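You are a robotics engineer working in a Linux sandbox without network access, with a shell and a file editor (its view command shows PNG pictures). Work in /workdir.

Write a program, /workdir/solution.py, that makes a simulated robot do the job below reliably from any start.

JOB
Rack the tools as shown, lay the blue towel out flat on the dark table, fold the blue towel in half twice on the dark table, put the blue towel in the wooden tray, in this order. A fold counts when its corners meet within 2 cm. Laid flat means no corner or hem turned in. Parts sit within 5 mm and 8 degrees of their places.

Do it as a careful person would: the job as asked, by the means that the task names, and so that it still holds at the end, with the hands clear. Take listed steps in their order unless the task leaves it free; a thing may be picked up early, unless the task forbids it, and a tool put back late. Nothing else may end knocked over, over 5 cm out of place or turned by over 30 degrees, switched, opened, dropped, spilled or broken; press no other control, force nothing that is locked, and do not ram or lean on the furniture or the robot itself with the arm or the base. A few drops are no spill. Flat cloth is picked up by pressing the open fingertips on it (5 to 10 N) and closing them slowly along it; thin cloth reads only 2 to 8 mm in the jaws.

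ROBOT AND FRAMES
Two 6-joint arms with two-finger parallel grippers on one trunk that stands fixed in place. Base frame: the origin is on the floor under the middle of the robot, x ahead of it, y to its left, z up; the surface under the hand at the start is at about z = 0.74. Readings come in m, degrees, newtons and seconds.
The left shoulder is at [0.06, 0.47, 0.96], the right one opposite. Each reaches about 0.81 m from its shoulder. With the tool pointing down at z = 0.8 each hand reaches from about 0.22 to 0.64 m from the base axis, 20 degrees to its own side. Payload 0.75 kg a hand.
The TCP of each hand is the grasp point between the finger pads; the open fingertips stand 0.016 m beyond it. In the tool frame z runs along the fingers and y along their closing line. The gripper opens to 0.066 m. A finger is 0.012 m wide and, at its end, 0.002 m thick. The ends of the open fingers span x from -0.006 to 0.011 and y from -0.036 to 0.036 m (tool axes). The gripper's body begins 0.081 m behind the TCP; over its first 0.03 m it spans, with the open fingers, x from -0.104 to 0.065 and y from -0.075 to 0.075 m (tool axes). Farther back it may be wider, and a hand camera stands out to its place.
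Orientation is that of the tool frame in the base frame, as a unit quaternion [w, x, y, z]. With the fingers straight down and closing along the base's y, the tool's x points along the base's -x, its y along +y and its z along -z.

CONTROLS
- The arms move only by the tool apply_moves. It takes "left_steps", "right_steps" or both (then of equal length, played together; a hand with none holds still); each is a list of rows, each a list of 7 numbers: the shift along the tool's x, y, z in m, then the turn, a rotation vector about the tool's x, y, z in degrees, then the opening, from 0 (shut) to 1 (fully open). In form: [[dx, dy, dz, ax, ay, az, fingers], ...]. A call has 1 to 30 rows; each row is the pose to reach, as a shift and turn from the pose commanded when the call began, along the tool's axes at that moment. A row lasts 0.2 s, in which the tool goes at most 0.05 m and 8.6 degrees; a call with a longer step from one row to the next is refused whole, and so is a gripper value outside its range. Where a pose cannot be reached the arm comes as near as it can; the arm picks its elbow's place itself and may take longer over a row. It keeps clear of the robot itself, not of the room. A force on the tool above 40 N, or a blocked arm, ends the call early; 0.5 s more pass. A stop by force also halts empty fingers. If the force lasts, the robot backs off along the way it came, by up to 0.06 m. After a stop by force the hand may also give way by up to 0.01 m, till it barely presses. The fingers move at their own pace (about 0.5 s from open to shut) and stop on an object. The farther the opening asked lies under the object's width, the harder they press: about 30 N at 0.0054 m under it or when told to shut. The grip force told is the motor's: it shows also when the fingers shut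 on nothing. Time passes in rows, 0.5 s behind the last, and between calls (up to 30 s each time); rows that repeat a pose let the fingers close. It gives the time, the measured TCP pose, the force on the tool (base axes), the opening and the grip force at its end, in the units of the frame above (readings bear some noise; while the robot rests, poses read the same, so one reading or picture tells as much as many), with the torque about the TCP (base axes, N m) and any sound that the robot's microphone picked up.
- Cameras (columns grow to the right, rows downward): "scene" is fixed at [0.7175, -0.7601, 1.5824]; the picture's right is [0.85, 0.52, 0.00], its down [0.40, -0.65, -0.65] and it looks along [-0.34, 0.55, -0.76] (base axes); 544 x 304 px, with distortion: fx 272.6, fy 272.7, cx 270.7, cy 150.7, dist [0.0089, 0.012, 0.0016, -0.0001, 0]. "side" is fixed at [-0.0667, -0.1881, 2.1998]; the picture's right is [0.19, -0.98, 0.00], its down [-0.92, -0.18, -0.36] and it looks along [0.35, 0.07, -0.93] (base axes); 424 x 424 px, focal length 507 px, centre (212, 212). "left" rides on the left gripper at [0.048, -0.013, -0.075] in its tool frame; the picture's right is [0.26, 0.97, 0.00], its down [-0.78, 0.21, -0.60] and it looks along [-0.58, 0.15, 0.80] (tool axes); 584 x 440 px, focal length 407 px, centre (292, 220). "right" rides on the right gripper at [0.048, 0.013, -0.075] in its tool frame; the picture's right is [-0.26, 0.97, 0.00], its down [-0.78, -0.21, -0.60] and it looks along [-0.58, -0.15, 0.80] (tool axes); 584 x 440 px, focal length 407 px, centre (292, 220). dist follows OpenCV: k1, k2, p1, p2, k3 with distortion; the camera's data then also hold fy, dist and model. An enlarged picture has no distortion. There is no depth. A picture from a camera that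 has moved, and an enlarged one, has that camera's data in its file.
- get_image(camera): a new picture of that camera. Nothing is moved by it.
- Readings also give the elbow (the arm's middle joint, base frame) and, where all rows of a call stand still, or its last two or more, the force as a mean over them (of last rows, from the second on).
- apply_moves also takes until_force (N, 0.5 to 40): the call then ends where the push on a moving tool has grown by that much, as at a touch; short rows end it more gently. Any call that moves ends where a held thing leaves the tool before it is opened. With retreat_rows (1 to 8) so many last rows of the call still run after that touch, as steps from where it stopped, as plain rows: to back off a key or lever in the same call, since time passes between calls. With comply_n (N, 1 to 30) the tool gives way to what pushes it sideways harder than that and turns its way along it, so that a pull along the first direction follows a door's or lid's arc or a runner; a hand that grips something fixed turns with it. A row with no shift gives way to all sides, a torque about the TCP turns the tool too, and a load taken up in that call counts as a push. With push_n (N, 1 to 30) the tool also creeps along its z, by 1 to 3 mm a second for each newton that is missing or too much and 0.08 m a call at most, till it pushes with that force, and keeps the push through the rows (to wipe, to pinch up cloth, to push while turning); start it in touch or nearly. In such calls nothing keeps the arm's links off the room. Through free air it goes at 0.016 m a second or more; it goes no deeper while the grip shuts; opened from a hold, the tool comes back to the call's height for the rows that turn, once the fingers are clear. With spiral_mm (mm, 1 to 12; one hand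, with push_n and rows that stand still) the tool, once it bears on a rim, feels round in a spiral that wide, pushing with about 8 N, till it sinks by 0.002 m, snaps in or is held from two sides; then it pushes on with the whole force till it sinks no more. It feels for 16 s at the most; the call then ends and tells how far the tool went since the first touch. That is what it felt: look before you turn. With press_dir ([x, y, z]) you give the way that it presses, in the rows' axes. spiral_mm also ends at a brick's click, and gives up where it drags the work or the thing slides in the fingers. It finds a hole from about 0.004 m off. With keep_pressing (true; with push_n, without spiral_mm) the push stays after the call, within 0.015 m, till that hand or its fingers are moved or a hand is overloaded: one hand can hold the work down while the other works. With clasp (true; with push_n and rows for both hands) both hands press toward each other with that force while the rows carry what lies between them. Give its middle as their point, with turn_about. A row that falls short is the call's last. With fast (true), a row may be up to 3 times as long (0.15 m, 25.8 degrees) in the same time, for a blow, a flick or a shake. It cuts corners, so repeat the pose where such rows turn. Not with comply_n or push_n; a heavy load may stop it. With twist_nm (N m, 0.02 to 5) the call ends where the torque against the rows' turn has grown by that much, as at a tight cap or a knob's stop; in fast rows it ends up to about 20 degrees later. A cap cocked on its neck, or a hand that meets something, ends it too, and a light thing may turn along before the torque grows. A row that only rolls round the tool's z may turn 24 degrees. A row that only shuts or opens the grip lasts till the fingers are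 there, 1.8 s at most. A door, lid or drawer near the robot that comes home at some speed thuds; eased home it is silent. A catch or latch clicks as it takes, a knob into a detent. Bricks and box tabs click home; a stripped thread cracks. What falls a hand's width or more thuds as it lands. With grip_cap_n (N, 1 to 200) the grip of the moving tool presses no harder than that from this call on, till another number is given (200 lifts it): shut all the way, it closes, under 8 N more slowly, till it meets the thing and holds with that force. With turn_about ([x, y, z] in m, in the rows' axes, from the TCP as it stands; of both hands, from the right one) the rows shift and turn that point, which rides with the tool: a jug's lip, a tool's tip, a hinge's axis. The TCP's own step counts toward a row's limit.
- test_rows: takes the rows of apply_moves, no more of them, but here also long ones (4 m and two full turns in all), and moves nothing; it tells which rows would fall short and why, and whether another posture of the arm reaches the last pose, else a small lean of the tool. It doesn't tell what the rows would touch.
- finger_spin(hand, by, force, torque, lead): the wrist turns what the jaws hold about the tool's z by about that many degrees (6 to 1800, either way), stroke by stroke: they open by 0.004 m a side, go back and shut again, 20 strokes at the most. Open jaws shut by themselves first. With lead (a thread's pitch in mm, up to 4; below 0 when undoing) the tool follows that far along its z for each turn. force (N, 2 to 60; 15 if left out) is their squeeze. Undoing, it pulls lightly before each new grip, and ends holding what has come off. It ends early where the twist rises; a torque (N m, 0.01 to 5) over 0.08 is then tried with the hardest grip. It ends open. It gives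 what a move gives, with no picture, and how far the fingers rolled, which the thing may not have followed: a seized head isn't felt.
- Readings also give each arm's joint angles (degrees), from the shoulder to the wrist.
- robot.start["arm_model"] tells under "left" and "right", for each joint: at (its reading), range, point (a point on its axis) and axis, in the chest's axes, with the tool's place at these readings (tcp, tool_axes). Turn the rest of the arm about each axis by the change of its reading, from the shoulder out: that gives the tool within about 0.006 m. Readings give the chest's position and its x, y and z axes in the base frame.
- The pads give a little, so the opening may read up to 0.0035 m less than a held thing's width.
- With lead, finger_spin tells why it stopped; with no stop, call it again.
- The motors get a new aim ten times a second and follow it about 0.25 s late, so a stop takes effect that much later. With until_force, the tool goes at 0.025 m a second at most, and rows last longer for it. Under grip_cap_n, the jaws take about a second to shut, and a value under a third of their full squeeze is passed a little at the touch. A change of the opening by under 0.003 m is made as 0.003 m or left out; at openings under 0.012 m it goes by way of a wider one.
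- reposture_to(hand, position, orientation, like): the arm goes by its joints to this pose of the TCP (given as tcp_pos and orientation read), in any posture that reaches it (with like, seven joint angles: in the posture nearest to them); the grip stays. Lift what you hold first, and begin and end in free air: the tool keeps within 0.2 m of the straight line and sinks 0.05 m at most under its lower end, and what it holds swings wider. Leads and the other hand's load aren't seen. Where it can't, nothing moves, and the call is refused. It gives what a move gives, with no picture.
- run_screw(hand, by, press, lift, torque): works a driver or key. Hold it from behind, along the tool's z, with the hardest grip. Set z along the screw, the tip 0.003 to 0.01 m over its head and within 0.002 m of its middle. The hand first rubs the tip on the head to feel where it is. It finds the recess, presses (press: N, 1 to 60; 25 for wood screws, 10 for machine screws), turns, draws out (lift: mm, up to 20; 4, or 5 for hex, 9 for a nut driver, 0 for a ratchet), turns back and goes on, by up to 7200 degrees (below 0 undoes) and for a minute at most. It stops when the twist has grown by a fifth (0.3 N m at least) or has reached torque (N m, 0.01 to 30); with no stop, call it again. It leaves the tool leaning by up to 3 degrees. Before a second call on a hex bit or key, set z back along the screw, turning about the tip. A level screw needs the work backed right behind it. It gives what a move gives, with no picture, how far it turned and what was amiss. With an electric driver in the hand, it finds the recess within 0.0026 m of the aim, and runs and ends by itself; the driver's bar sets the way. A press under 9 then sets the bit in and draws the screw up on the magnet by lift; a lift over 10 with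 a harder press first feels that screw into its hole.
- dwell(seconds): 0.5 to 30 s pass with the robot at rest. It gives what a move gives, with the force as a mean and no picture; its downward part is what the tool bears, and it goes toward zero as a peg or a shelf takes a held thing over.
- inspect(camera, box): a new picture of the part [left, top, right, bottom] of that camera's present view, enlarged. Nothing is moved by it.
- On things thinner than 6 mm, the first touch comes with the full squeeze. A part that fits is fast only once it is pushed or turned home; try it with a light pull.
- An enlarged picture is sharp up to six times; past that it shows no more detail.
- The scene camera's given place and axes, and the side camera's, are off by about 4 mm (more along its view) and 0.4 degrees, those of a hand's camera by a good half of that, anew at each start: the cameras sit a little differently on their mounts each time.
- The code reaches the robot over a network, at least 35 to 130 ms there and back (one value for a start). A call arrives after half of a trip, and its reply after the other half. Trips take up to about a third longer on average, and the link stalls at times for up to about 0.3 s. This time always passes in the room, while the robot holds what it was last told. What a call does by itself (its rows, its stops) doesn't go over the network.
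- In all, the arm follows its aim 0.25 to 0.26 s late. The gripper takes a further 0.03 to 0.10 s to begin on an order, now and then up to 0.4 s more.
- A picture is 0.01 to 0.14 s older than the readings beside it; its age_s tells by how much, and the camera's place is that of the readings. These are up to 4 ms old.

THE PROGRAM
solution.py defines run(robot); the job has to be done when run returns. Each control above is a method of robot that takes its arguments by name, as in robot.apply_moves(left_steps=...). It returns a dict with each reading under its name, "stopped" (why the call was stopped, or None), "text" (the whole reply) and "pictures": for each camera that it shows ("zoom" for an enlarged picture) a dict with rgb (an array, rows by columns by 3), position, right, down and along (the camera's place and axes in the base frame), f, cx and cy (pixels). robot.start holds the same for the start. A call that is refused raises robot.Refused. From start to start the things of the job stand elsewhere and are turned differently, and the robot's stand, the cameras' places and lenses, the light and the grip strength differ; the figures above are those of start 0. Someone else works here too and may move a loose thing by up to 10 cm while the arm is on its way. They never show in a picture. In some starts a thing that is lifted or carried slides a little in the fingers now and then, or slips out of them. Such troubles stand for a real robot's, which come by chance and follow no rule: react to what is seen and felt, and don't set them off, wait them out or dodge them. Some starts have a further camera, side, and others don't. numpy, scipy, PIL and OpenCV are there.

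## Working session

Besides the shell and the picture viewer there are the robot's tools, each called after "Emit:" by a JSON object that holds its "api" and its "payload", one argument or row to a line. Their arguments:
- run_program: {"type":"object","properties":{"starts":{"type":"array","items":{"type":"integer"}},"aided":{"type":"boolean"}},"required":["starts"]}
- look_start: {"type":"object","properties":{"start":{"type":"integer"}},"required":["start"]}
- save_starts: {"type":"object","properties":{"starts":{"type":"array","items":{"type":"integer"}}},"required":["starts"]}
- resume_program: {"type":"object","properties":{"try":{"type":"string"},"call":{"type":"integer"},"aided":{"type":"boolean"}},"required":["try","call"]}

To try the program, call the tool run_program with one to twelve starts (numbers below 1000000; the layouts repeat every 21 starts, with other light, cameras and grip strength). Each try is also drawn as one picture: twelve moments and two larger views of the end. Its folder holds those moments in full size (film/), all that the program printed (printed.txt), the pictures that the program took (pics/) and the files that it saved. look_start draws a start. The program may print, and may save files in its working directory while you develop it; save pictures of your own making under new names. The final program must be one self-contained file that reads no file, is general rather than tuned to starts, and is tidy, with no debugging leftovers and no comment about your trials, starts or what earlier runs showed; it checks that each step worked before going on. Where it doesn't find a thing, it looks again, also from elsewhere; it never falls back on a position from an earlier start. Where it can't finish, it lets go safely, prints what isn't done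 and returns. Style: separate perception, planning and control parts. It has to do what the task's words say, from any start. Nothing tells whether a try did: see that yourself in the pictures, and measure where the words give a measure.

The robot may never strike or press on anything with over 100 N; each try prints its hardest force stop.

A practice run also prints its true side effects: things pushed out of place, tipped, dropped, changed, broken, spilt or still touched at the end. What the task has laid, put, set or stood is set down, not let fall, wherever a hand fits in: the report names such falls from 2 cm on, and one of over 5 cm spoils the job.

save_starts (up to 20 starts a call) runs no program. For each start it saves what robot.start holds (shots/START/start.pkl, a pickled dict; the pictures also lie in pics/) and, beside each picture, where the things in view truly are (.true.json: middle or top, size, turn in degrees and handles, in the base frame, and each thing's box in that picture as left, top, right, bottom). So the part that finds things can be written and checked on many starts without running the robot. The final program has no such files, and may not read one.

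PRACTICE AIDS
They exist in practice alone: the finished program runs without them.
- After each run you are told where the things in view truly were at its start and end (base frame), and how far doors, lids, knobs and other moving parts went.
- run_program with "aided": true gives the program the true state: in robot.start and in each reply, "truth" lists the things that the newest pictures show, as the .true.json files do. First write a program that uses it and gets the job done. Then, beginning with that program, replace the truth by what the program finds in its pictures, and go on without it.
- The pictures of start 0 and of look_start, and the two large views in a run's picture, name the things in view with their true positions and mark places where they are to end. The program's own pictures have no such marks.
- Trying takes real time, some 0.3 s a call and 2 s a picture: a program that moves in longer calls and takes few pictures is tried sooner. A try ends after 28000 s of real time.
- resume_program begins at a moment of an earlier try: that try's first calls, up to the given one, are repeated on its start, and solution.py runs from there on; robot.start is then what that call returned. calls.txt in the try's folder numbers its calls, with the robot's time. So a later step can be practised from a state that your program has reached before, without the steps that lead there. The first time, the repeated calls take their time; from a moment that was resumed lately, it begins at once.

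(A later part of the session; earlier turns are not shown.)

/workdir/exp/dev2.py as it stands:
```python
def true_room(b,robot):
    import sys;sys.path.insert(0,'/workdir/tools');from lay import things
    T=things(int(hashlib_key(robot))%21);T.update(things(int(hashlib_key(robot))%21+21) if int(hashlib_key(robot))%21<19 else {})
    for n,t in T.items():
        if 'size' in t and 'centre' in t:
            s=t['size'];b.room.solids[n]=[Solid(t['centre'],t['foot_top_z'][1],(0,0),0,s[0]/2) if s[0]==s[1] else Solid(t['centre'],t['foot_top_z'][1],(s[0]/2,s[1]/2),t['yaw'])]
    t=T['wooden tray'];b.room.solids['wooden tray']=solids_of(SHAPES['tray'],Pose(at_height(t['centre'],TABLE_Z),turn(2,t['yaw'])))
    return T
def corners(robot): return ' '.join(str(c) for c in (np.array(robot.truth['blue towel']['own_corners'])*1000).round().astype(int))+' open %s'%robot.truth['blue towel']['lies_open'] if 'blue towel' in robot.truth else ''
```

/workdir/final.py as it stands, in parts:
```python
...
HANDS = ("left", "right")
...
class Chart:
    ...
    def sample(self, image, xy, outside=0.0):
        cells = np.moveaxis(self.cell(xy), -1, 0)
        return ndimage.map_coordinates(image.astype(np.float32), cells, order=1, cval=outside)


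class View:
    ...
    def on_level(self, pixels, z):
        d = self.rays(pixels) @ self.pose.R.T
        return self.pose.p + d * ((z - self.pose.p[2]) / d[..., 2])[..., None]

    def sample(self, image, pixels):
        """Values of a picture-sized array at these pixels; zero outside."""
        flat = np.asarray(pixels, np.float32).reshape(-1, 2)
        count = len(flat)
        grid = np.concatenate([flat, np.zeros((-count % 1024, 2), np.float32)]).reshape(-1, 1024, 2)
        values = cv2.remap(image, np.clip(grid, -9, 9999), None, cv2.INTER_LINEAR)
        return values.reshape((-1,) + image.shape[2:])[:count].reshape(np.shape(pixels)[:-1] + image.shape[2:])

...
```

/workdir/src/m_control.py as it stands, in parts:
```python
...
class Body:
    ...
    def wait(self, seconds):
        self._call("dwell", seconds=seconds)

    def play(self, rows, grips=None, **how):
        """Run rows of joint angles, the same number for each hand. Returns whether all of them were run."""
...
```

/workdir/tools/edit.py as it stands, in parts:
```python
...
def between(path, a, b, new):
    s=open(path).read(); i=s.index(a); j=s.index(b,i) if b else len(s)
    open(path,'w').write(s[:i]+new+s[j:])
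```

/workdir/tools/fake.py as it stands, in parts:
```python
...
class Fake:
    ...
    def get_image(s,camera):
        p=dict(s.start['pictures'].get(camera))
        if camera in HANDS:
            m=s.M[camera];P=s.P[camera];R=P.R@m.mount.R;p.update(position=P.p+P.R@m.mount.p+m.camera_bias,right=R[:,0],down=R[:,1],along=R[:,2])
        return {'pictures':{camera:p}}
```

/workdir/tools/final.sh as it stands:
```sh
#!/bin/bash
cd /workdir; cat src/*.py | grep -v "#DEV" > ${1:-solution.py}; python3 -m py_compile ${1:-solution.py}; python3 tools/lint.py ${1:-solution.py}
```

```bash
cd /workdir; grep -n -A4 "def on_level\|def wait\|def contour" src/*.py | cut -c1-200; grep -n "fixed_cameras\|foot_radius\|on_level\|\.wait(" src/*.py exp/dev*.py exp/j1.py| cut -c1-220; grep -n -B1 -A3 '"muddler": Turned' src/c_things.py; grep -v "#DEV" src/e_towel_sight.py | sed -n 215,305p
```

```text
src/b_views.py:94:    def on_level(self, pixels, z):
src/b_views.py-95-        d = self.rays(pixels) @ self.pose.R.T
src/b_views.py-96-        return self.pose.p + d * ((z - self.pose.p[2]) / d[..., 2])[..., None]
src/b_views.py-97-
src/b_views.py-98-    def sample(self, image, pixels):
--
src/c_things.py:36:    def contour(self, eye):
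src/c_things.py-37-        return self.edges
src/c_things.py-38-
src/c_things.py-39-
src/c_things.py-40-class TurnedShape(Shape):
--
src/c_things.py:58:    def contour(self, eye):
src/c_things.py-59-        """The outline and the sharp rims that show from this place."""
src/c_things.py-60-        parts = list(self.lid)
src/c_things.py-61-        for ring, start, end, before, normal in zip(self.rings, self.profile, self.profile[1:], self.normals, self.normals[1:]):
src/c_things.py-62-            outward = ring[:, :2] @ eye[:2] / start[0] - start[0]
--
src/c_things.py:83:    def contour(self, eye):
src/c_things.py-84-        edges = self.shape.contour(eye)
src/c_things.py-85-        return edges[(self.low <= edges[:, 2]) & (edges[:, 2] <= self.high)]
src/c_things.py-86-
src/c_things.py-87-
--
src/m_control.py:138:    def wait(self, seconds):
src/m_control.py-139-        self._call("dwell", seconds=seconds)
src/m_control.py-140-
src/m_control.py-141-    def play(self, rows, grips=None, **how):
src/m_control.py-142-        """Run rows of joint angles, the same number for each hand. Returns whether all of them were run."""
src/b_views.py:94:    def on_level(self, pixels, z):
src/c_things.py:48:        self.radius, self.foot_radius = self.profile[:, 0].max(), self.profile[0, 0]
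src/m_control.py:110:        self.fixed_cameras = [name for name in robot.start["pictures"] if name not in HANDS]
103-    "jigger": TurnedShape([(0.0187, 0.0), (0.012, 0.031), (0.0218, 0.073), (0.0207, 0.073), (0.0203, 0.071)]),
104:    "muddler": TurnedShape([(0.0141, 0.0009), (0.015, 0.003), (0.0147, 0.035), (0.0093, 0.084), (0.0126, 0.140), (0.0112, 0.147), (0.006, 0.152), (0.0, 0.152)]),
105-    "spoon": Shape(np.vstack([line((-0.079, y, REST_TOP + 0.0025), (0.061, y, REST_TOP + 0.0025)) for y in (-0.003, 0.003)]
106-                             + [oval(KNOB, (0.0076, 0.0058), 0.0015), oval((0.0775, 0.0, SHAFT_Z), (0.017, 0.012), 0.002)]),
107-                   [(0.0, 0.0, 0.094, 0.013, 0.0, 0.023)], red_spot=KNOB),
        return Corner(tip + inward * (beside.min() - 0.004 if len(beside) else 0.0), unit(inward - way), -way, ROUGH)

    def hems_from_corners(self):
        """Long edges that lie uppermost all the way from a true corner to another tip."""
        hems = []
        for corner, end in permutations(self.corners(), 2):
            way, span = unit(end.place - corner.place), length(end.place - corner.place)
            if corner.flaw <= min(1.6, end.flaw) and 0.27 < span < TOWEL_LONG + 0.03 and corner.long_edge @ way > 0.9:
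                inward = across(way) * np.sign(across(way) @ corner.inward)
                if self.stripes_follow(corner.place + 0.035 * (inward + way), end.place + 0.025 * inward - 0.08 * way) > 0.6:
                    true = end.flaw < 1.3 and end.long_edge @ way < -0.9 and end.inward @ inward > 0
                    hems.append(Hem([corner, end if true else self.rough_end(end.place, way, inward)], span))
        return hems

    def hems_on_outline(self):
        """The stretches of the outline where a long edge lies open: a stripe runs along it at a set depth."""
        rim = ndimage.gaussian_filter1d(self.outline, 2.0, axis=0, mode="wrap")
        along = unit(np.roll(rim, -5, 0) - np.roll(rim, 5, 0))
        inward = across(along) * np.sign(self.chart.sample(self.mask, rim + 0.006 * across(along)).mean() - 0.5)
        depths = np.arange(0.001, 0.028, 0.001)
        white = self.chart.sample(self.whiteness, rim[:, None] + depths[:, None] * inward[:, None]) > 0.5
        deepest = (white * depths).max(1)
        corners = [c for c in self.corners() if c.flaw < 1.3]
        hems = []
        for low, high in ((0.0015, 0.008), (0.0095, 0.018)):
            good = ndimage.median_filter((deepest > low) & (deepest < high), 25, mode="wrap")
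            order = np.roll(np.arange(len(rim)), -np.argmin(good))
            for (part,) in ndimage.find_objects(ndimage.label(good[order])[0]):
                run = order[part]
                if len(run) < 60:
                    continue
                ends = []
                for piece in (run[:24], run[:-25:-1]):
                    edge = unit(rim[piece[-1]] - rim[piece[6]])
                    rough = Corner(rim[piece[0]], unit(edge + unit(inward[piece[6:]].mean(0))), edge, ROUGH)
                    ends.append(next((c for c in corners if length(c.place - rough.place) < 0.035 and c.long_edge @ edge > 0.9), rough))
                line = np.concatenate([[ends[0].place], rim[run[20:-20:10]], [ends[1].place]])
                hems.append(Hem(ends, length(np.diff(line, axis=0)).sum()))
        return hems

    def share(self):
        """How much of the flat towel's area shows."""
        return self.area / FLAT_SIZE.prod()

    def unevenness(self):
        """Under 1 if the whole towel shows, with straight edges and four square corners."""
        return max((1.0 - self.share()) / 0.045, misfit(self.outline, FLAT_SIZE) / 0.0155)

    def shows_short_layer(self, end, way):
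        """Whether the edge of a layer runs across the cloth well inside its end, from which this way leads inward."""
        depth, slant, side = np.meshgrid(np.arange(0.017, 0.08, 0.0005), np.arange(-0.3, 0.31, 0.025), np.linspace(-0.045, 0.045, 46), indexing="ij")
        spots = at_height(end + (depth + slant * side)[..., None] * way + side[..., None] * across(way), self.z + 0.004)
        view = max(self.views, key=lambda v: v.sees(spots[::10, ::6, ::5]).mean())
        shade = view.sample(np.log(cv2.GaussianBlur(view.rgb.astype(np.float32), (0, 0), 0.7).sum(-1) + 20.0), view.project(spots)[0])
        inside = view.sees(spots) & (self.chart.sample(cv2.erode(self.mask.astype(np.uint8), disc(3)), spots) > 0.5)
        return np.median(np.abs(shade[4:] - shade[:-4]) * inside[4:] * inside[:-4], -1).max() > 0.06

    def is_folded(self, times, fold, leeway):
        """Whether the towel is folded so many times with its corners on each other, and with the last fold about that way."""
        (centre, axes, size), crossing = self.box, 2 - times
        way = axes[crossing] * np.sign(axes[crossing] @ fold)
        line = centre + (size[crossing] / 2 - 0.05) * way + np.outer(np.linspace(-0.35, 0.35, 7) * size[1 - crossing], across(way))
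        limit = np.median([self.edge_from(place, way) @ way for place in line]) - FOLD_BAND
        rest = self.outline - np.outer(np.maximum(self.outline @ way - limit, 0.0), way)
        return (way @ fold > 0.8 and (rectangle_round(rest).size - FOLDED_SIZES[times]).max() < FOLDED_SPARE + leeway
                and misfit(rest, FOLDED_SIZES[times]) < FOLDED_MISFITS[times] + leeway
                and not (times == 2 and self.shows_short_layer(centre - (size[0] / 2 - leeway) * way, way)))

    def lies_in(self, box):
        return (np.abs((self.outline - box.centre) @ box.axes.T) < box.size / 2 + 0.004).all()

    def outer_corner(self, way):
        return self.outline[np.argmax(self.outline @ way)]

    def middle_line(self, place, way):
        """The middle of the cloth on the line through this place."""
        steps = np.arange(-0.25, 0.25, 0.001)
        line = place + steps[:, None] * way
        cloth = self.chart.sample(self.mask, line[:, None] + np.linspace(-0.015, 0.015, 7)[:, None] * across(way)).mean(1)
        return cloth @ line / cloth.sum()

    def edge_from(self, place, way):
        """Where the cloth ends on the way from this place."""
        steps = np.arange(0.0005, 0.1, 0.001)
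        return place + way * 0.001 * self.chart.sample(self.mask, place + steps[:, None] * way).sum()

    def middle_from_stripe(self, way):
        """How far along the way the towel's middle line lies from the stripe next to it."""
        found = [way_to_stripe(self.views, self.middle_line(self.centre + side * across(way), way), way) for side in np.linspace(-0.1, 0.1, 7)]
        return np.clip(-np.median([step for step in found if step is not None] or 0.0), -0.004, 0.004)
```

```bash
cd /workdir; tools/e.sh <<'EOF'
between('src/b_views.py','    def on_level(self','    def sample(self, image','')
between('src/m_control.py','    def wait(self','    def play(self','')
sub('src/m_control.py','''        self.fixed_cameras = [name for name in robot.start["pictures"] if name not in HANDS]\n''','')
sub('src/c_things.py','self.radius, self.foot_radius = self.profile[:, 0].max(), self.profile[0, 0]','self.radius = self.profile[:, 0].max()')
sub('src/c_things.py','(0.0126, 0.140), (0.0112, 0.147), (0.006','(0.0126, 0.140), (0.0112, 0.147),\n                            (0.006')
EOF
sed -n 88,100p src/b_views.py; grep -n "\.rays(\|def rays" src/*.py | cut -c1-120; tools/final.sh; cp solution.py final.py; cp -r src src_073; cd tools; cat > fsmoke.py <<'EOF'
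import sys,os,time
from fake import Fake
d='/tmp/smoke_startf';os.makedirs(d,exist_ok=True);os.chdir(d)
g={'__name__':'sol'};exec(compile(open('/workdir/solution.py').read(),'solution.py','exec'),g)
g['calibrate']=lambda *a:0
F=Fake(3);F.inspect=lambda camera,box:{'pictures':{'zoom':F.get_image(camera)['pictures'][camera]}}
g['run'](F);print(F.t)
EOF
timeout 45 python fsmoke.py; echo rc $?
```

```text
        return [int(n) for n in (*(middle - half), *(middle + half))]

    def rays(self, pixels):
        """Directions in the camera's own axes, scaled to unit depth."""
        return at_height(pixels, 1.0) @ np.linalg.inv(self.K).T

    def sample(self, image, pixels):
        """Values of a picture-sized array at these pixels; zero outside."""
        flat = np.asarray(pixels, np.float32).reshape(-1, 2)
        count = len(flat)
        grid = np.concatenate([flat, np.zeros((-count % 1024, 2), np.float32)]).reshape(-1, 1024, 2)
        values = cv2.remap(image, np.clip(grid, -9, 9999), None, cv2.INTER_LINEAR)
        return values.reshape((-1,) + image.shape[2:])[:count].reshape(np.shape(pixels)[:-1] + image.shape[2:])
src/b_views.py:90:    def rays(self, pixels):
src/b_views.py:117:        rays = self.rays(np.moveaxis(np.indices(self.clear.shape)[::-1], 0, -1).astype(np.float32))
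src/b_views.py:192:                    rays.append(np.stack([views[k].rays(views[k].project(spots[:, n])[0])
rc 124
```

```bash
cd /workdir; cat exp/j1.py | cut -c1-200; grep -n "^def \|^class \|^[A-Za-z_.]* *=" exp/dev.py exp/dev2.py exp/dev3.py | cut -c1-150; sed -n '/^class /,/^def /p' exp/dev.py | cut -c1-200 | head -50; cmp solution.py final.py && echo same; grep -n "^TIME_LIMIT" solution.py
```

```text
TMAX=1250
def main(robot):
    job=Job(robot)
    job.look_round()
    for name in PARTS:
        try: job.racking.rack(name)
        except Trouble as e:
            note('FAIL',name,e);job.clear_hands()
            if name in STACK: break
    job.body.look('scene');note('RACKED', *[seated(job.body, n) for n in PARTS])
    job.towel.fold_and_store();note('DONE')
    job.clear_hands();print(job.undone())
exp/dev.py:3:class Spy:
exp/dev.py:25:_F=None;SPY=None
exp/dev.py:26:def note(*a):
exp/dev.py:30:def show(b,h,tag=''):
exp/dev.py:32:def run(robot):
exp/dev.py:39:def boot(robot):
exp/dev.py:54:def hashlib_key(robot): return os.path.basename(os.getcwd()).split('start')[1].split('_')[0]
exp/dev2.py:1:def true_room(b,robot):
exp/dev2.py:9:def corners(robot): return ' '.join(str(c) for c in (np.array(robot.truth['blue towel']['own_corners'])*1000).round().astype(int))+' ope
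exp/dev3.py:1:def plan_pinch(pl,*a,**k):
exp/dev3.py:3:def tc(robot,k=None):
exp/dev3.py:5:def snap(b,h,tag=''):
exp/dev3.py:7:def ramp(b,grips,step=.005,hold=0):
exp/dev3.py:11:def down(b,h,place,closing,opening,depth=-.005,slack=10):
exp/dev3.py:16:def move(b,h,d,speed=.06,**k):
exp/dev3.py:18:def variant():
exp/dev3.py:23:def remove(b,T,name,to,h='left'):
exp/dev3.py:28:def shove(b,T,name,d,h='left'):
exp/dev3.py:32:def edge_pinch(b,W,h,edge,way,d=.036,out=.012,L=5.,F=8.,an=1):
exp/dev3.py:41:VAR={}
exp/dev3.py:42:def spread_of(robot):
exp/dev3.py:44:def tray_of(T):
exp/dev3.py:46:NAMES={'stand':'tool stand','shaker':'small shaker','strainer':'strainer top','jigger':'copper jigger','muddler':'walnut muddler','spoo
exp/dev3.py:47:def miss(b,h,t,tag=''):
exp/dev3.py:49:def told(b,name,pose):
exp/dev3.py:54:def seated(b,name):
exp/dev3.py:59:def true_wall(b):
exp/dev3.py:62:def offset(b,name):
exp/dev3.py:66:def foot_off(b,name):
exp/dev3.py:72:def corners_now(W,look=True):
class Spy:
    def __init__(s,robot):
        s.r=robot;s.start=robot.start;s.Refused=robot.Refused;s.truth={};s.body=None
        if robot.start.get('t',1)>0:
            z=pickle.load(open('/workdir/cal/start%s.pkl'%hashlib_key(robot),'rb')) if os.path.exists('/workdir/cal/start%s.pkl'%hashlib_key(robot)) else pickle.load(open('/workdir/shots/%s/start.pkl'
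            s.start={**z,**robot.start,'pictures':z['pictures'],'arm_model':z['arm_model']}
        elif int(hashlib_key(robot))>39: pickle.dump(dict(robot.start),open('/workdir/cal/start%s.pkl'%hashlib_key(robot),'wb'))
        s.f=open('log.stream','wb');s.n=0;s.t=robot.start.get('t',0);s.rec('start',{},s.start,0)
    def rec(s,name,k,r,w):
        d=dict(r);d['pictures']={c:{a:(cv2.imencode('.png',v)[1] if a=='rgb' else v) for a,v in p.items()} for c,p in r.get('pictures',{}).items()};d['wall']=w
        if s.body: d['errors']={h:m.errors.copy() for h,m in s.body.models.items()}
        for t in r.get('truth') or []: s.truth[t['name']+('T' if 'top' in t else '')]=t
        s.t=r.get('t',s.t)
        pickle.dump((name,k,d),s.f);s.f.flush()
    def __getattr__(s,name):
        def f(**k):
            if s.t>globals().get('TMAX',1e9): raise SystemExit('time cap')
            t=time.time();r=getattr(s.r,name)(**k);s.n+=1;s.rec(name,k,r,time.time()-t)
            ex={a:b for a,b in r.items() if not a.startswith(('left_','right_','chest','truth','text','pictures','taken','stops so','stopped in')) and 'joints allow' not in a and a!='t' and b}
            if ex: note('   !',ex)
            return r
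        return f
_F=None;SPY=None
def note(*a):
same
1605:TIME_LIMIT = 1350.0  # no new attempt is begun after so many seconds
```

Emit:
{"api": "run_program", "payload": {
  "starts": [148,149,150,151,152,153,154,155,156,157,158,159],
  "aided": false
}}

```text
start 148: the program ran to its end; ended at 1384 s after 840 calls; force stops 0; side effects: none; picture: runs/073_start148/film.png
truly, at the start (base frame, m): tool stand middle [0.597, 0.238, 0.766], turned -95.0 degrees; small shaker middle [0.542, 0.439, 0.789], turned 4.0 degrees; copper jigger middle [0.417, 0.097, 0.776], turned 162.0 degrees; walnut muddler middle [0.329, 0.444, 0.816], turned 22.0 degrees; short bar spoon middle [0.408, 0.368, 0.757], turned -69.0 degrees; strainer top middle [0.471, 0.565, 0.764], turned 148.0 degrees; shaker cap middle [0.344, 0.166, 0.751], turned -66.0 degrees; blue towel middle [0.663, -0.336, 0.762], its own corners [[0.661, -0.399, 0.741], [0.769, -0.374, 0.741], [0.738, -0.318, 0.799], [0.545, -0.372, 0.741]], 21% lying open; dark table top [0.63, 0.0, 0.74], turned -90.0 degrees; wooden tray top [0.383, -0.363, 0.746], turned -92.0 degrees; wooden tray middle [0.383, -0.363, 0.755], turned -92.0 degrees; spoon rest middle [0.406, 0.372, 0.748], turned -69.0 degrees
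truly, at the end (base frame, m): tool stand middle [0.597, 0.238, 0.766], turned -95.0 degrees; small shaker middle [0.615, 0.299, 0.797], turned -7.0 degrees; copper jigger middle [0.609, 0.225, 0.784], turned -128.0 degrees; walnut muddler middle [0.602, 0.165, 0.824], turned 5.0 degrees; short bar spoon middle [0.563, 0.24, 0.785], turned -95.0 degrees; strainer top middle [0.615, 0.299, 0.862], turned 107.0 degrees; shaker cap middle [0.615, 0.299, 0.884], turned -61.0 degrees; blue towel middle [0.396, 0.02, 0.742], its own corners [[0.525, 0.209, 0.747], [0.254, 0.192, 0.741], [0.268, -0.102, 0.743], [0.529, -0.159, 0.758]], 91% lying open; dark table top [0.63, 0.0, 0.74], turned -90.0 degrees; wooden tray top [0.383, -0.363, 0.746], turned -92.0 degrees; wooden tray middle [0.383, -0.363, 0.755], turned -92.0 degrees; spoon rest middle [0.406, 0.372, 0.748], turned -69.0 degrees
Stopped: Trouble('the work has taken too long')
Not done: lay the towel flat; fold it in half; fold it in half again; put it in the tray

start 149: the program ran to its end; ended at 857 s after 583 calls; force stops 0; side effects: none; picture: runs/073_start149/film.png
truly, at the start (base frame, m): tool stand middle [0.589, 0.249, 0.766], turned -113.0 degrees; small shaker middle [0.44, 0.304, 0.789], turned 135.0 degrees; copper jigger middle [0.466, 0.459, 0.776], turned -173.0 degrees; walnut muddler middle [0.35, 0.191, 0.816], turned -20.0 degrees; short bar spoon middle [0.299, 0.247, 0.757], turned -93.0 degrees; strainer top middle [0.508, 0.047, 0.764], turned 6.0 degrees; shaker cap middle [0.437, 0.157, 0.751], turned 110.0 degrees; blue towel middle [0.65, -0.391, 0.762], its own corners [[0.666, -0.456, 0.746], [0.742, -0.375, 0.741], [0.663, -0.345, 0.794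], [0.563, -0.472, 0.741]], 20% lying open; dark table top [0.63, -0.1, 0.74], turned -90.0 degrees; wooden tray top [0.381, -0.457, 0.746], turned -86.0 degrees; spoon rest middle [0.299, 0.252, 0.748], turned -93.0 degrees; wooden tray middle [0.381, -0.457, 0.755], turned -86.0 degrees
truly, at the end (base frame, m): tool stand middle [0.589, 0.249, 0.766], turned -113.0 degrees; small shaker middle [0.626, 0.302, 0.797], turned 136.0 degrees; copper jigger middle [0.594, 0.233, 0.784], turned -147.0 degrees; walnut muddler middle [0.572, 0.176, 0.824], turned -6.0 degrees; short bar spoon middle [0.557, 0.261, 0.785], turned -113.0 degrees; strainer top middle [0.626, 0.302, 0.862], turned 32.0 degrees; shaker cap middle [0.626, 0.302, 0.884], turned -148.0 degrees; blue towel middle [0.384, -0.464, 0.75], its own corners [[0.442, -0.371, 0.749], [0.441, -0.373, 0.755], [0.449, -0.378, 0.747], [0.44, -0.369, 0.748]], 27% lying open; dark table top [0.63, -0.1, 0.74], turned -90.0 degrees; wooden tray top [0.381, -0.457, 0.746], turned -86.0 degrees; wooden tray middle [0.381, -0.457, 0.755], turned -86.0 degrees; spoon rest middle [0.299, 0.252, 0.748], turned -93.0 degrees
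The job is done.

start 150: the program ran to its end; ended at 1365 s after 805 calls; force stops 0; side effects: none; picture: runs/073_start150/film.png
truly, at the start (base frame, m): tool stand middle [0.592, 0.385, 0.766], turned 63.0 degrees; small shaker middle [0.447, 0.5, 0.789], turned -90.0 degrees; copper jigger middle [0.33, 0.458, 0.776], turned 70.0 degrees; walnut muddler middle [0.49, 0.093, 0.816], turned -84.0 degrees; short bar spoon middle [0.294, 0.304, 0.757], turned -95.0 degrees; strainer top middle [0.418, 0.227, 0.764], turned -158.0 degrees; shaker cap middle [0.595, 0.125, 0.751], turned -136.0 degrees; blue towel middle [0.662, -0.282, 0.76], its own corners [[0.667, -0.359, 0.741], [0.763, -0.33, 0.741], [0.739, -0.266, 0.749], [0.557, -0.324, 0.741]], 20% lying open; dark table top [0.63, 0.0, 0.74], turned -90.0 degrees; wooden tray top [0.368, -0.265, 0.746], turned -91.0 degrees; spoon rest middle [0.294, 0.309, 0.748], turned -95.0 degrees; wooden tray middle [0.368, -0.265, 0.755], turned -91.0 degrees
truly, at the end (base frame, m): tool stand middle [0.592, 0.385, 0.766], turned 63.0 degrees; small shaker middle [0.553, 0.335, 0.797], turned -111.0 degrees; copper jigger middle [0.587, 0.402, 0.784], turned -14.0 degrees; walnut muddler middle [0.614, 0.455, 0.824], turned -52.0 degrees; short bar spoon middle [0.626, 0.37, 0.785], turned 62.0 degrees; strainer top middle [0.553, 0.335, 0.862], turned -134.0 degrees; shaker cap middle [0.553, 0.335, 0.884], turned -88.0 degrees; blue towel middle [0.476, 0.059, 0.748], its own corners [[0.463, -0.133, 0.741], [0.415, -0.077, 0.748], [0.519, 0.251, 0.741], [0.46, 0.204, 0.741]], 35% lying open; dark table top [0.63, 0.0, 0.74], turned -90.0 degrees; wooden tray top [0.368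, -0.265, 0.746], turned -91.0 degrees; wooden tray middle [0.368, -0.265, 0.755], turned -91.0 degrees; spoon rest middle [0.294, 0.309, 0.748], turned -95.0 degrees
Stopped: Trouble('the work has taken too long')
Not done: lay the towel flat; fold it in half; fold it in half again; put it in the tray

start 151: the program ran to its end; ended at 1433 s after 879 calls; force stops 0; side effects: none; picture: runs/073_start151/film.png
truly, at the start (base frame, m): tool stand middle [0.583, 0.441, 0.766], turned 70.0 degrees; small shaker middle [0.453, 0.499, 0.789], turned -90.0 degrees; copper jigger middle [0.37, 0.49, 0.776], turned -103.0 degrees; walnut muddler middle [0.312, 0.558, 0.816], turned -27.0 degrees; short bar spoon middle [0.292, 0.31, 0.757], turned -90.0 degrees; strainer top middle [0.447, 0.381, 0.764], turned 92.0 degrees; shaker cap middle [0.551, 0.163, 0.751], turned 43.0 degrees; blue towel middle [0.629, -0.228, 0.762], its own corners [[0.642, -0.298, 0.748], [0.732, -0.254, 0.741], [0.711, -0.175, 0.741], [0.541, -0.28, 0.741]], 20% lying open; dark table top [0.63, 0.05, 0.74], turned -90.0 degrees; wooden tray top [0.367, -0.27, 0.746], turned -90.0 degrees; spoon rest middle [0.292, 0.315, 0.748], turned -90.0 degrees; wooden tray middle [0.367, -0.27, 0.755], turned -90.0 degrees
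truly, at the end (base frame, m): tool stand middle [0.583, 0.441, 0.766], turned 70.0 degrees; small shaker middle [0.551, 0.387, 0.797], turned -122.0 degrees; copper jigger middle [0.574, 0.456, 0.784], turned -177.0 degrees; walnut muddler middle [0.597, 0.513, 0.824], turned -61.0 degrees; short bar spoon middle [0.615, 0.427, 0.785], turned 70.0 degrees; strainer top middle [0.551, 0.387, 0.862], turned 95.0 degrees; shaker cap middle [0.551, 0.387, 0.884], turned 61.0 degrees; blue towel middle [0.406, 0.055, 0.743], its own corners [[0.278, 0.235, 0.741], [0.513, 0.24, 0.745], [0.533, -0.133, 0.749], [0.298, -0.125, 0.741]], 88% lying open; dark table top [0.63, 0.05, 0.74], turned -90.0 degrees; wooden tray top [0.367, -0.27, 0.746], turned -90.0 degrees; wooden tray middle [0.367, -0.27, 0.755], turned -90.0 degrees; spoon rest middle [0.292, 0.315, 0.748], turned -90.0 degrees
Stopped: Trouble('the work has taken too long')
Not done: lay the towel flat; fold it in half; fold it in half again; put it in the tray

start 152: the program ran to its end; ended at 1482 s after 884 calls; force stops 0; side effects: none; picture: runs/073_start152/film.png
truly, at the start (base frame, m): tool stand middle [0.597, 0.319, 0.766], turned -91.0 degrees; small shaker middle [0.485, 0.576, 0.789], turned 4.0 degrees; copper jigger middle [0.478, 0.213, 0.776], turned 84.0 degrees; walnut muddler middle [0.361, 0.401, 0.816], turned -65.0 degrees; short bar spoon middle [0.304, 0.413, 0.757], turned -87.0 degrees; strainer top middle [0.469, 0.411, 0.764], turned 60.0 degrees; shaker cap middle [0.407, 0.491, 0.751], turned 174.0 degrees; blue towel middle [0.644, -0.284, 0.76], its own corners [[0.679, -0.314, 0.741], [0.741, -0.244, 0.741], [0.662, -0.233, 0.786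], [0.547, -0.405, 0.742]], 23% lying open; dark table top [0.63, 0.0, 0.74], turned -90.0 degrees; wooden tray top [0.386, -0.382, 0.746], turned -87.0 degrees; wooden tray middle [0.386, -0.382, 0.755], turned -87.0 degrees; spoon rest middle [0.304, 0.418, 0.748], turned -87.0 degrees
truly, at the end (base frame, m): tool stand middle [0.597, 0.319, 0.766], turned -91.0 degrees; small shaker middle [0.612, 0.38, 0.797], turned -19.0 degrees; copper jigger middle [0.61, 0.307, 0.784], turned 155.0 degrees; walnut muddler middle [0.608, 0.246, 0.824], turned -71.0 degrees; short bar spoon middle [0.563, 0.319, 0.785], turned -91.0 degrees; strainer top middle [0.612, 0.38, 0.862], turned 72.0 degrees; shaker cap middle [0.612, 0.38, 0.884], turned -148.0 degrees; blue towel middle [0.449, -0.016, 0.744], its own corners [[0.511, 0.161, 0.741], [0.303, 0.048, 0.747], [0.521, -0.208, 0.769], [0.321, -0.083, 0.747]], 56% lying open; dark table top [0.63, 0.0, 0.74], turned -90.0 degrees; wooden tray top [0.386, -0.382, 0.746], turned -87.0 degrees; wooden tray middle [0.386, -0.382, 0.755], turned -87.0 degrees; spoon rest middle [0.304, 0.418, 0.748], turned -87.0 degrees
Stopped: Trouble('the work has taken too long')
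Not done: lay the towel flat; fold it in half; fold it in half again; put it in the tray

start 153: the program ran to its end; ended at 1389 s after 800 calls; force stops 0; side effects: none; picture: runs/073_start153/film.png
truly, at the start (base frame, m): tool stand middle [0.548, 0.449, 0.766], turned -37.0 degrees; small shaker middle [0.34, 0.134, 0.789], turned 9.0 degrees; copper jigger middle [0.376, 0.296, 0.776], turned -117.0 degrees; walnut muddler middle [0.578, 0.233, 0.816], turned -9.0 degrees; short bar spoon middle [0.293, 0.348, 0.757], turned -83.0 degrees; strainer top middle [0.378, 0.486, 0.764], turned 89.0 degrees; shaker cap middle [0.497, 0.305, 0.751], turned 70.0 degrees; blue towel middle [0.646, -0.291, 0.761], its own corners [[0.653, -0.365, 0.742], [0.754, -0.325, 0.741], [0.73, -0.298, 0.756], [0.537, -0.333, 0.741]], 20% lying open; dark table top [0.63, 0.0, 0.74], turned -90.0 degrees; wooden tray top [0.381, -0.311, 0.746], turned -94.0 degrees; wooden tray middle [0.381, -0.311, 0.755], turned -94.0 degrees; spoon rest middle [0.293, 0.353, 0.748], turned -83.0 degrees
truly, at the end (base frame, m): tool stand middle [0.548, 0.449, 0.766], turned -37.0 degrees; small shaker middle [0.504, 0.495, 0.797], turned 61.0 degrees; copper jigger middle [0.563, 0.45, 0.784], turned -123.0 degrees; walnut muddler middle [0.613, 0.413, 0.824], turned 7.0 degrees; short bar spoon middle [0.528, 0.419, 0.785], turned -37.0 degrees; strainer top middle [0.504, 0.495, 0.862], turned 89.0 degrees; shaker cap middle [0.504, 0.495, 0.884], turned 77.0 degrees; blue towel middle [0.421, 0.045, 0.742], its own corners [[0.29, -0.145, 0.741], [0.492, -0.13, 0.743], [0.502, 0.231, 0.751], [0.293, 0.234, 0.741]], 87% lying open; dark table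 top [0.63, 0.0, 0.74], turned -90.0 degrees; wooden tray top [0.381, -0.311, 0.746], turned -94.0 degrees; wooden tray middle [0.381, -0.311, 0.755], turned -94.0 degrees; spoon rest middle [0.293, 0.353, 0.748], turned -83.0 degrees
Stopped: Trouble('the work has taken too long')
Not done: lay the towel flat; fold it in half; fold it in half again; put it in the tray

start 154: the program ran to its end; ended at 937 s after 708 calls; force stops 1, the hardest at 40 N; side effects: none; picture: runs/073_start154/film.png
truly, at the start (base frame, m): tool stand middle [0.589, 0.232, 0.766], turned 106.0 degrees; small shaker middle [0.436, 0.151, 0.789], turned -167.0 degrees; copper jigger middle [0.566, 0.514, 0.776], turned 152.0 degrees; walnut muddler middle [0.513, 0.417, 0.816], turned 57.0 degrees; short bar spoon middle [0.293, 0.318, 0.757], turned -91.0 degrees; strainer top middle [0.452, 0.247, 0.764], turned -67.0 degrees; shaker cap middle [0.357, 0.331, 0.751], turned 112.0 degrees; blue towel middle [0.653, -0.302, 0.76], its own corners [[0.707, -0.349, 0.742], [0.746, -0.25, 0.752], [0.662, -0.241, 0.781], [0.595, -0.405, 0.741]], 19% lying open; dark table top [0.63, 0.0, 0.74], turned -90.0 degrees; wooden tray top [0.38, -0.399, 0.746], turned -94.0 degrees; spoon rest middle [0.293, 0.323, 0.748], turned -91.0 degrees; wooden tray middle [0.38, -0.399, 0.755], turned -94.0 degrees
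truly, at the end (base frame, m): tool stand middle [0.588, 0.232, 0.766], turned 106.0 degrees; small shaker middle [0.594, 0.166, 0.797], turned -156.0 degrees; copper jigger middle [0.572, 0.24, 0.784], turned 109.0 degrees; walnut muddler middle [0.557, 0.297, 0.824], turned 42.0 degrees; short bar spoon middle [0.625, 0.241, 0.785], turned 106.0 degrees; strainer top middle [0.594, 0.166, 0.862], turned -101.0 degrees; shaker cap middle [0.594, 0.166, 0.884], turned -164.0 degrees; blue towel middle [0.39, -0.409, 0.75], its own corners [[0.461, -0.327, 0.75], [0.462, -0.329, 0.755], [0.468, -0.337, 0.747], [0.46, -0.329, 0.748]], 27% lying open; dark table top [0.63, 0.0, 0.74], turned -90.0 degrees; wooden tray top [0.38, -0.399, 0.746], turned -94.0 degrees; wooden tray middle [0.38, -0.399, 0.755], turned -94.0 degrees; spoon rest middle [0.293, 0.323, 0.748], turned -91.0 degrees
The job is done.

start 155: the program ran to its end; ended at 1419 s after 860 calls; force stops 0; side effects: none; picture: runs/073_start155/film.png
truly, at the start (base frame, m): tool stand middle [0.573, 0.449, 0.766], turned -131.0 degrees; small shaker middle [0.384, 0.411, 0.789], turned 2.0 degrees; copper jigger middle [0.453, 0.283, 0.776], turned -82.0 degrees; walnut muddler middle [0.438, 0.063, 0.816], turned -98.0 degrees; short bar spoon middle [0.29, 0.284, 0.757], turned -87.0 degrees; strainer top middle [0.522, 0.154, 0.764], turned -88.0 degrees; shaker cap middle [0.647, 0.135, 0.751], turned 115.0 degrees; blue towel middle [0.624, -0.3, 0.757], its own corners [[0.633, -0.351, 0.741], [0.745, -0.325, 0.748], [0.681, -0.332, 0.785], [0.526, -0.334, 0.741]], 25% lying open; dark table top [0.63, 0.0, 0.74], turned -90.0 degrees; wooden tray top [0.385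, -0.335, 0.746], turned -87.0 degrees; spoon rest middle [0.29, 0.289, 0.748], turned -87.0 degrees; wooden tray middle [0.385, -0.335, 0.755], turned -87.0 degrees
truly, at the end (base frame, m): tool stand middle [0.573, 0.449, 0.766], turned -131.0 degrees; small shaker middle [0.623, 0.488, 0.797], turned 14.0 degrees; copper jigger middle [0.575, 0.432, 0.784], turned -44.0 degrees; walnut muddler middle [0.535, 0.388, 0.824], turned -65.0 degrees; short bar spoon middle [0.546, 0.471, 0.785], turned -131.0 degrees; strainer top middle [0.623, 0.488, 0.862], turned -47.0 degrees; shaker cap middle [0.623, 0.488, 0.884], turned 146.0 degrees; blue towel middle [0.353, 0.014, 0.742], its own corners [[0.294, -0.177, 0.741], [0.293, -0.172, 0.745], [0.294, 0.202, 0.743], [0.294, 0.2, 0.741]], 51% lying open; dark table top [0.63, 0.0, 0.74], turned -90.0 degrees; wooden tray top [0.385, -0.335, 0.746], turned -87.0 degrees; wooden tray middle [0.385, -0.335, 0.755], turned -87.0 degrees; spoon rest middle [0.29, 0.289, 0.748], turned -87.0 degrees
Stopped: Trouble('the work has taken too long')
Not done: fold it in half again; put it in the tray

start 156: the program ran to its end; ended at 1371 s after 847 calls; force stops 0; side effects: none; picture: runs/073_start156/film.png
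truly, at the start (base frame, m): tool stand middle [0.594, 0.215, 0.766], turned -107.0 degrees; small shaker middle [0.544, 0.421, 0.789], turned 145.0 degrees; copper jigger middle [0.365, 0.193, 0.776], turned 9.0 degrees; walnut muddler middle [0.461, 0.314, 0.816], turned -104.0 degrees; short bar spoon middle [0.296, 0.205, 0.757], turned -82.0 degrees; strainer top middle [0.457, 0.226, 0.764], turned -102.0 degrees; shaker cap middle [0.336, -0.023, 0.751], turned 153.0 degrees; blue towel middle [0.634, -0.429, 0.76], its own corners [[0.648, -0.495, 0.742], [0.737, -0.445, 0.741], [0.675, -0.381, 0.802], [0.505, -0.492, 0.741]], 22% lying open; dark table top [0.63, -0.1, 0.74], turned -90.0 degrees; wooden tray top [0.381, -0.477, 0.746], turned -86.0 degrees; spoon rest middle [0.295, 0.209, 0.748], turned -82.0 degrees; wooden tray middle [0.381, -0.477, 0.755], turned -86.0 degrees
truly, at the end (base frame, m): tool stand middle [0.594, 0.215, 0.766], turned -107.0 degrees; small shaker middle [0.626, 0.271, 0.797], turned 135.0 degrees; copper jigger middle [0.604, 0.2, 0.784], turned 80.0 degrees; walnut muddler middle [0.585, 0.143, 0.824], turned -113.0 degrees; short bar spoon middle [0.56, 0.227, 0.785], turned -107.0 degrees; strainer top middle [0.626, 0.271, 0.862], turned -133.0 degrees; shaker cap middle [0.626, 0.271, 0.884], turned -164.0 degrees; blue towel middle [0.409, -0.11, 0.742], its own corners [[0.55, -0.294, 0.744], [0.276, -0.3, 0.741], [0.27, 0.071, 0.741], [0.518, 0.058, 0.762]], 100% lying open; dark table top [0.63, -0.1, 0.74], turned -90.0 degrees; wooden tray top [0.381, -0.477, 0.746], turned -86.0 degrees; wooden tray middle [0.381, -0.477, 0.755], turned -86.0 degrees; spoon rest middle [0.295, 0.209, 0.748], turned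 -82.0 degrees
Stopped: Trouble('the work has taken too long')
Not done: lay the towel flat; fold it in half; fold it in half again; put it in the tray

start 157: the program ran to its end; ended at 870 s after 591 calls; force stops 0; side effects: none; picture: runs/073_start157/film.png
truly, at the start (base frame, m): tool stand middle [0.623, 0.328, 0.766], turned -84.0 degrees; small shaker middle [0.381, 0.454, 0.789], turned -131.0 degrees; copper jigger middle [0.357, 0.267, 0.776], turned -167.0 degrees; walnut muddler middle [0.514, 0.402, 0.816], turned 175.0 degrees; short bar spoon middle [0.286, 0.393, 0.757], turned -85.0 degrees; strainer top middle [0.451, 0.272, 0.764], turned 170.0 degrees; shaker cap middle [0.464, 0.034, 0.751], turned 94.0 degrees; blue towel middle [0.646, -0.351, 0.759], its own corners [[0.679, -0.382, 0.741], [0.741, -0.304, 0.754], [0.738, -0.364, 0.768], [0.593, -0.451, 0.741]], 22% lying open; dark table top [0.63, 0.0, 0.74], turned -90.0 degrees; wooden tray top [0.384, -0.348, 0.746], turned -92.0 degrees; wooden tray middle [0.384, -0.348, 0.755], turned -92.0 degrees; spoon rest middle [0.285, 0.397, 0.748], turned -85.0 degrees
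truly, at the end (base frame, m): tool stand middle [0.623, 0.328, 0.766], turned -84.0 degrees; small shaker middle [0.63, 0.39, 0.797], turned -138.0 degrees; copper jigger middle [0.638, 0.318, 0.784], turned -59.0 degrees; walnut muddler middle [0.644, 0.259, 0.824], turned 158.0 degrees; short bar spoon middle [0.588, 0.324, 0.785], turned -84.0 degrees; strainer top middle [0.63, 0.39, 0.862], turned 157.0 degrees; shaker cap middle [0.63, 0.39, 0.884], turned 129.0 degrees; blue towel middle [0.388, -0.356, 0.75], its own corners [[0.455, -0.271, 0.748], [0.46, -0.275, 0.747], [0.461, -0.272, 0.753], [0.454, -0.269, 0.751]], 27% lying open; dark table top [0.63, 0.0, 0.74], turned -90.0 degrees; wooden tray top [0.384, -0.348, 0.746], turned -92.0 degrees; wooden tray middle [0.384, -0.348, 0.755], turned -92.0 degrees; spoon rest middle [0.285, 0.397, 0.748], turned -85.0 degrees
The job is done.

start 158: the program ran to its end; ended at 214 s after 170 calls; force stops 0; side effects: ts dome is still touched; picture: runs/073_start158/film.png
truly, at the start (base frame, m): tool stand middle [0.63, 0.255, 0.766], turned -86.0 degrees; small shaker middle [0.443, 0.313, 0.789], turned -179.0 degrees; copper jigger middle [0.429, 0.407, 0.776], turned 2.0 degrees; walnut muddler middle [0.372, 0.3, 0.816], turned -21.0 degrees; short bar spoon middle [0.306, 0.135, 0.757], turned -79.0 degrees; strainer top middle [0.561, 0.087, 0.764], turned -101.0 degrees; shaker cap middle [0.399, -0.039, 0.751], turned -79.0 degrees; blue towel middle [0.637, -0.424, 0.759], its own corners [[0.643, -0.479, 0.746], [0.736, -0.42, 0.742], [0.699, -0.394, 0.811], [0.581, -0.48, 0.741]], 21% lying open; dark table top [0.63, -0.1, 0.74], turned -90.0 degrees;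 wooden tray top [0.382, -0.433, 0.746], turned -91.0 degrees; wooden tray middle [0.382, -0.433, 0.755], turned -91.0 degrees; spoon rest middle [0.305, 0.14, 0.748], turned -79.0 degrees
truly, at the end (base frame, m): tool stand middle [0.63, 0.255, 0.766], turned -86.0 degrees; small shaker middle [0.636, 0.319, 0.797], turned -76.0 degrees; copper jigger middle [0.429, 0.407, 0.776], turned 2.0 degrees; walnut muddler middle [0.372, 0.3, 0.816], turned -21.0 degrees; short bar spoon middle [0.306, 0.135, 0.757], turned -79.0 degrees; strainer top middle [0.348, 0.34, 1.023], turned -74.0 degrees; shaker cap middle [0.399, -0.039, 0.751], turned -79.0 degrees; blue towel middle [0.637, -0.424, 0.759], its own corners [[0.643, -0.479, 0.746], [0.736, -0.42, 0.742], [0.699, -0.394, 0.811], [0.581, -0.48, 0.741]], 21% lying open; dark table top [0.63, -0.1, 0.74], turned -90.0 degrees; wooden tray top [0.382, -0.433, 0.746], turned -91.0 degrees; wooden tray middle [0.382, -0.433, 0.755], turned -91.0 degrees; spoon rest middle [0.305, 0.14, 0.748], turned -79.0 degrees
Stopped: Trouble('the left arm finds no free way')
Not done: rack the strainer; rack the cap; rack the jigger; rack the muddler; rack the spoon; lay the towel flat; fold it in half; fold it in half again; put it in the tray

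start 159: the program ran to its end; ended at 692 s after 475 calls; force stops 0; side effects: none; picture: runs/073_start159/film.png
truly, at the start (base frame, m): tool stand middle [0.633, 0.193, 0.766], turned -93.0 degrees; small shaker middle [0.433, 0.079, 0.789], turned 47.0 degrees; copper jigger middle [0.314, 0.399, 0.776], turned -27.0 degrees; walnut muddler middle [0.54, 0.244, 0.816], turned 4.0 degrees; short bar spoon middle [0.295, 0.178, 0.757], turned -88.0 degrees; strainer top middle [0.494, 0.377, 0.764], turned 56.0 degrees; shaker cap middle [0.402, 0.358, 0.751], turned 103.0 degrees; blue towel middle [0.678, -0.433, 0.761], its own corners [[0.685, -0.487, 0.742], [0.771, -0.445, 0.741], [0.767, -0.437, 0.77], [0.549, -0.498, 0.741]], 24% lying open; dark table top [0.63, -0.1, 0.74], turned -90.0 degrees; wooden tray top [0.378, -0.454, 0.746], turned -91.0 degrees; wooden tray middle [0.378, -0.454, 0.755], turned -91.0 degrees; spoon rest middle [0.295, 0.182, 0.748], turned -88.0 degrees
truly, at the end (base frame, m): tool stand middle [0.634, 0.193, 0.766], turned -93.0 degrees; small shaker middle [0.649, 0.255, 0.797], turned 67.0 degrees; copper jigger middle [0.646, 0.181, 0.784], turned 75.0 degrees; walnut muddler middle [0.643, 0.121, 0.824], turned -28.0 degrees; short bar spoon middle [0.598, 0.196, 0.785], turned -93.0 degrees; strainer top middle [0.649, 0.255, 0.862], turned 84.0 degrees; shaker cap middle [0.649, 0.255, 0.884], turned 31.0 degrees; blue towel middle [0.386, -0.462, 0.75], its own corners [[0.456, -0.38, 0.747], [0.444, -0.372, 0.749], [0.447, -0.371, 0.751], [0.45, -0.374, 0.752]], 27% lying open; dark table top [0.63, -0.1, 0.74], turned -90.0 degrees; wooden tray top [0.378, -0.454, 0.746],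 turned -91.0 degrees; wooden tray middle [0.378, -0.454, 0.755], turned -91.0 degrees; spoon rest middle [0.295, 0.182, 0.748], turned -88.0 degrees
The job is done.
```

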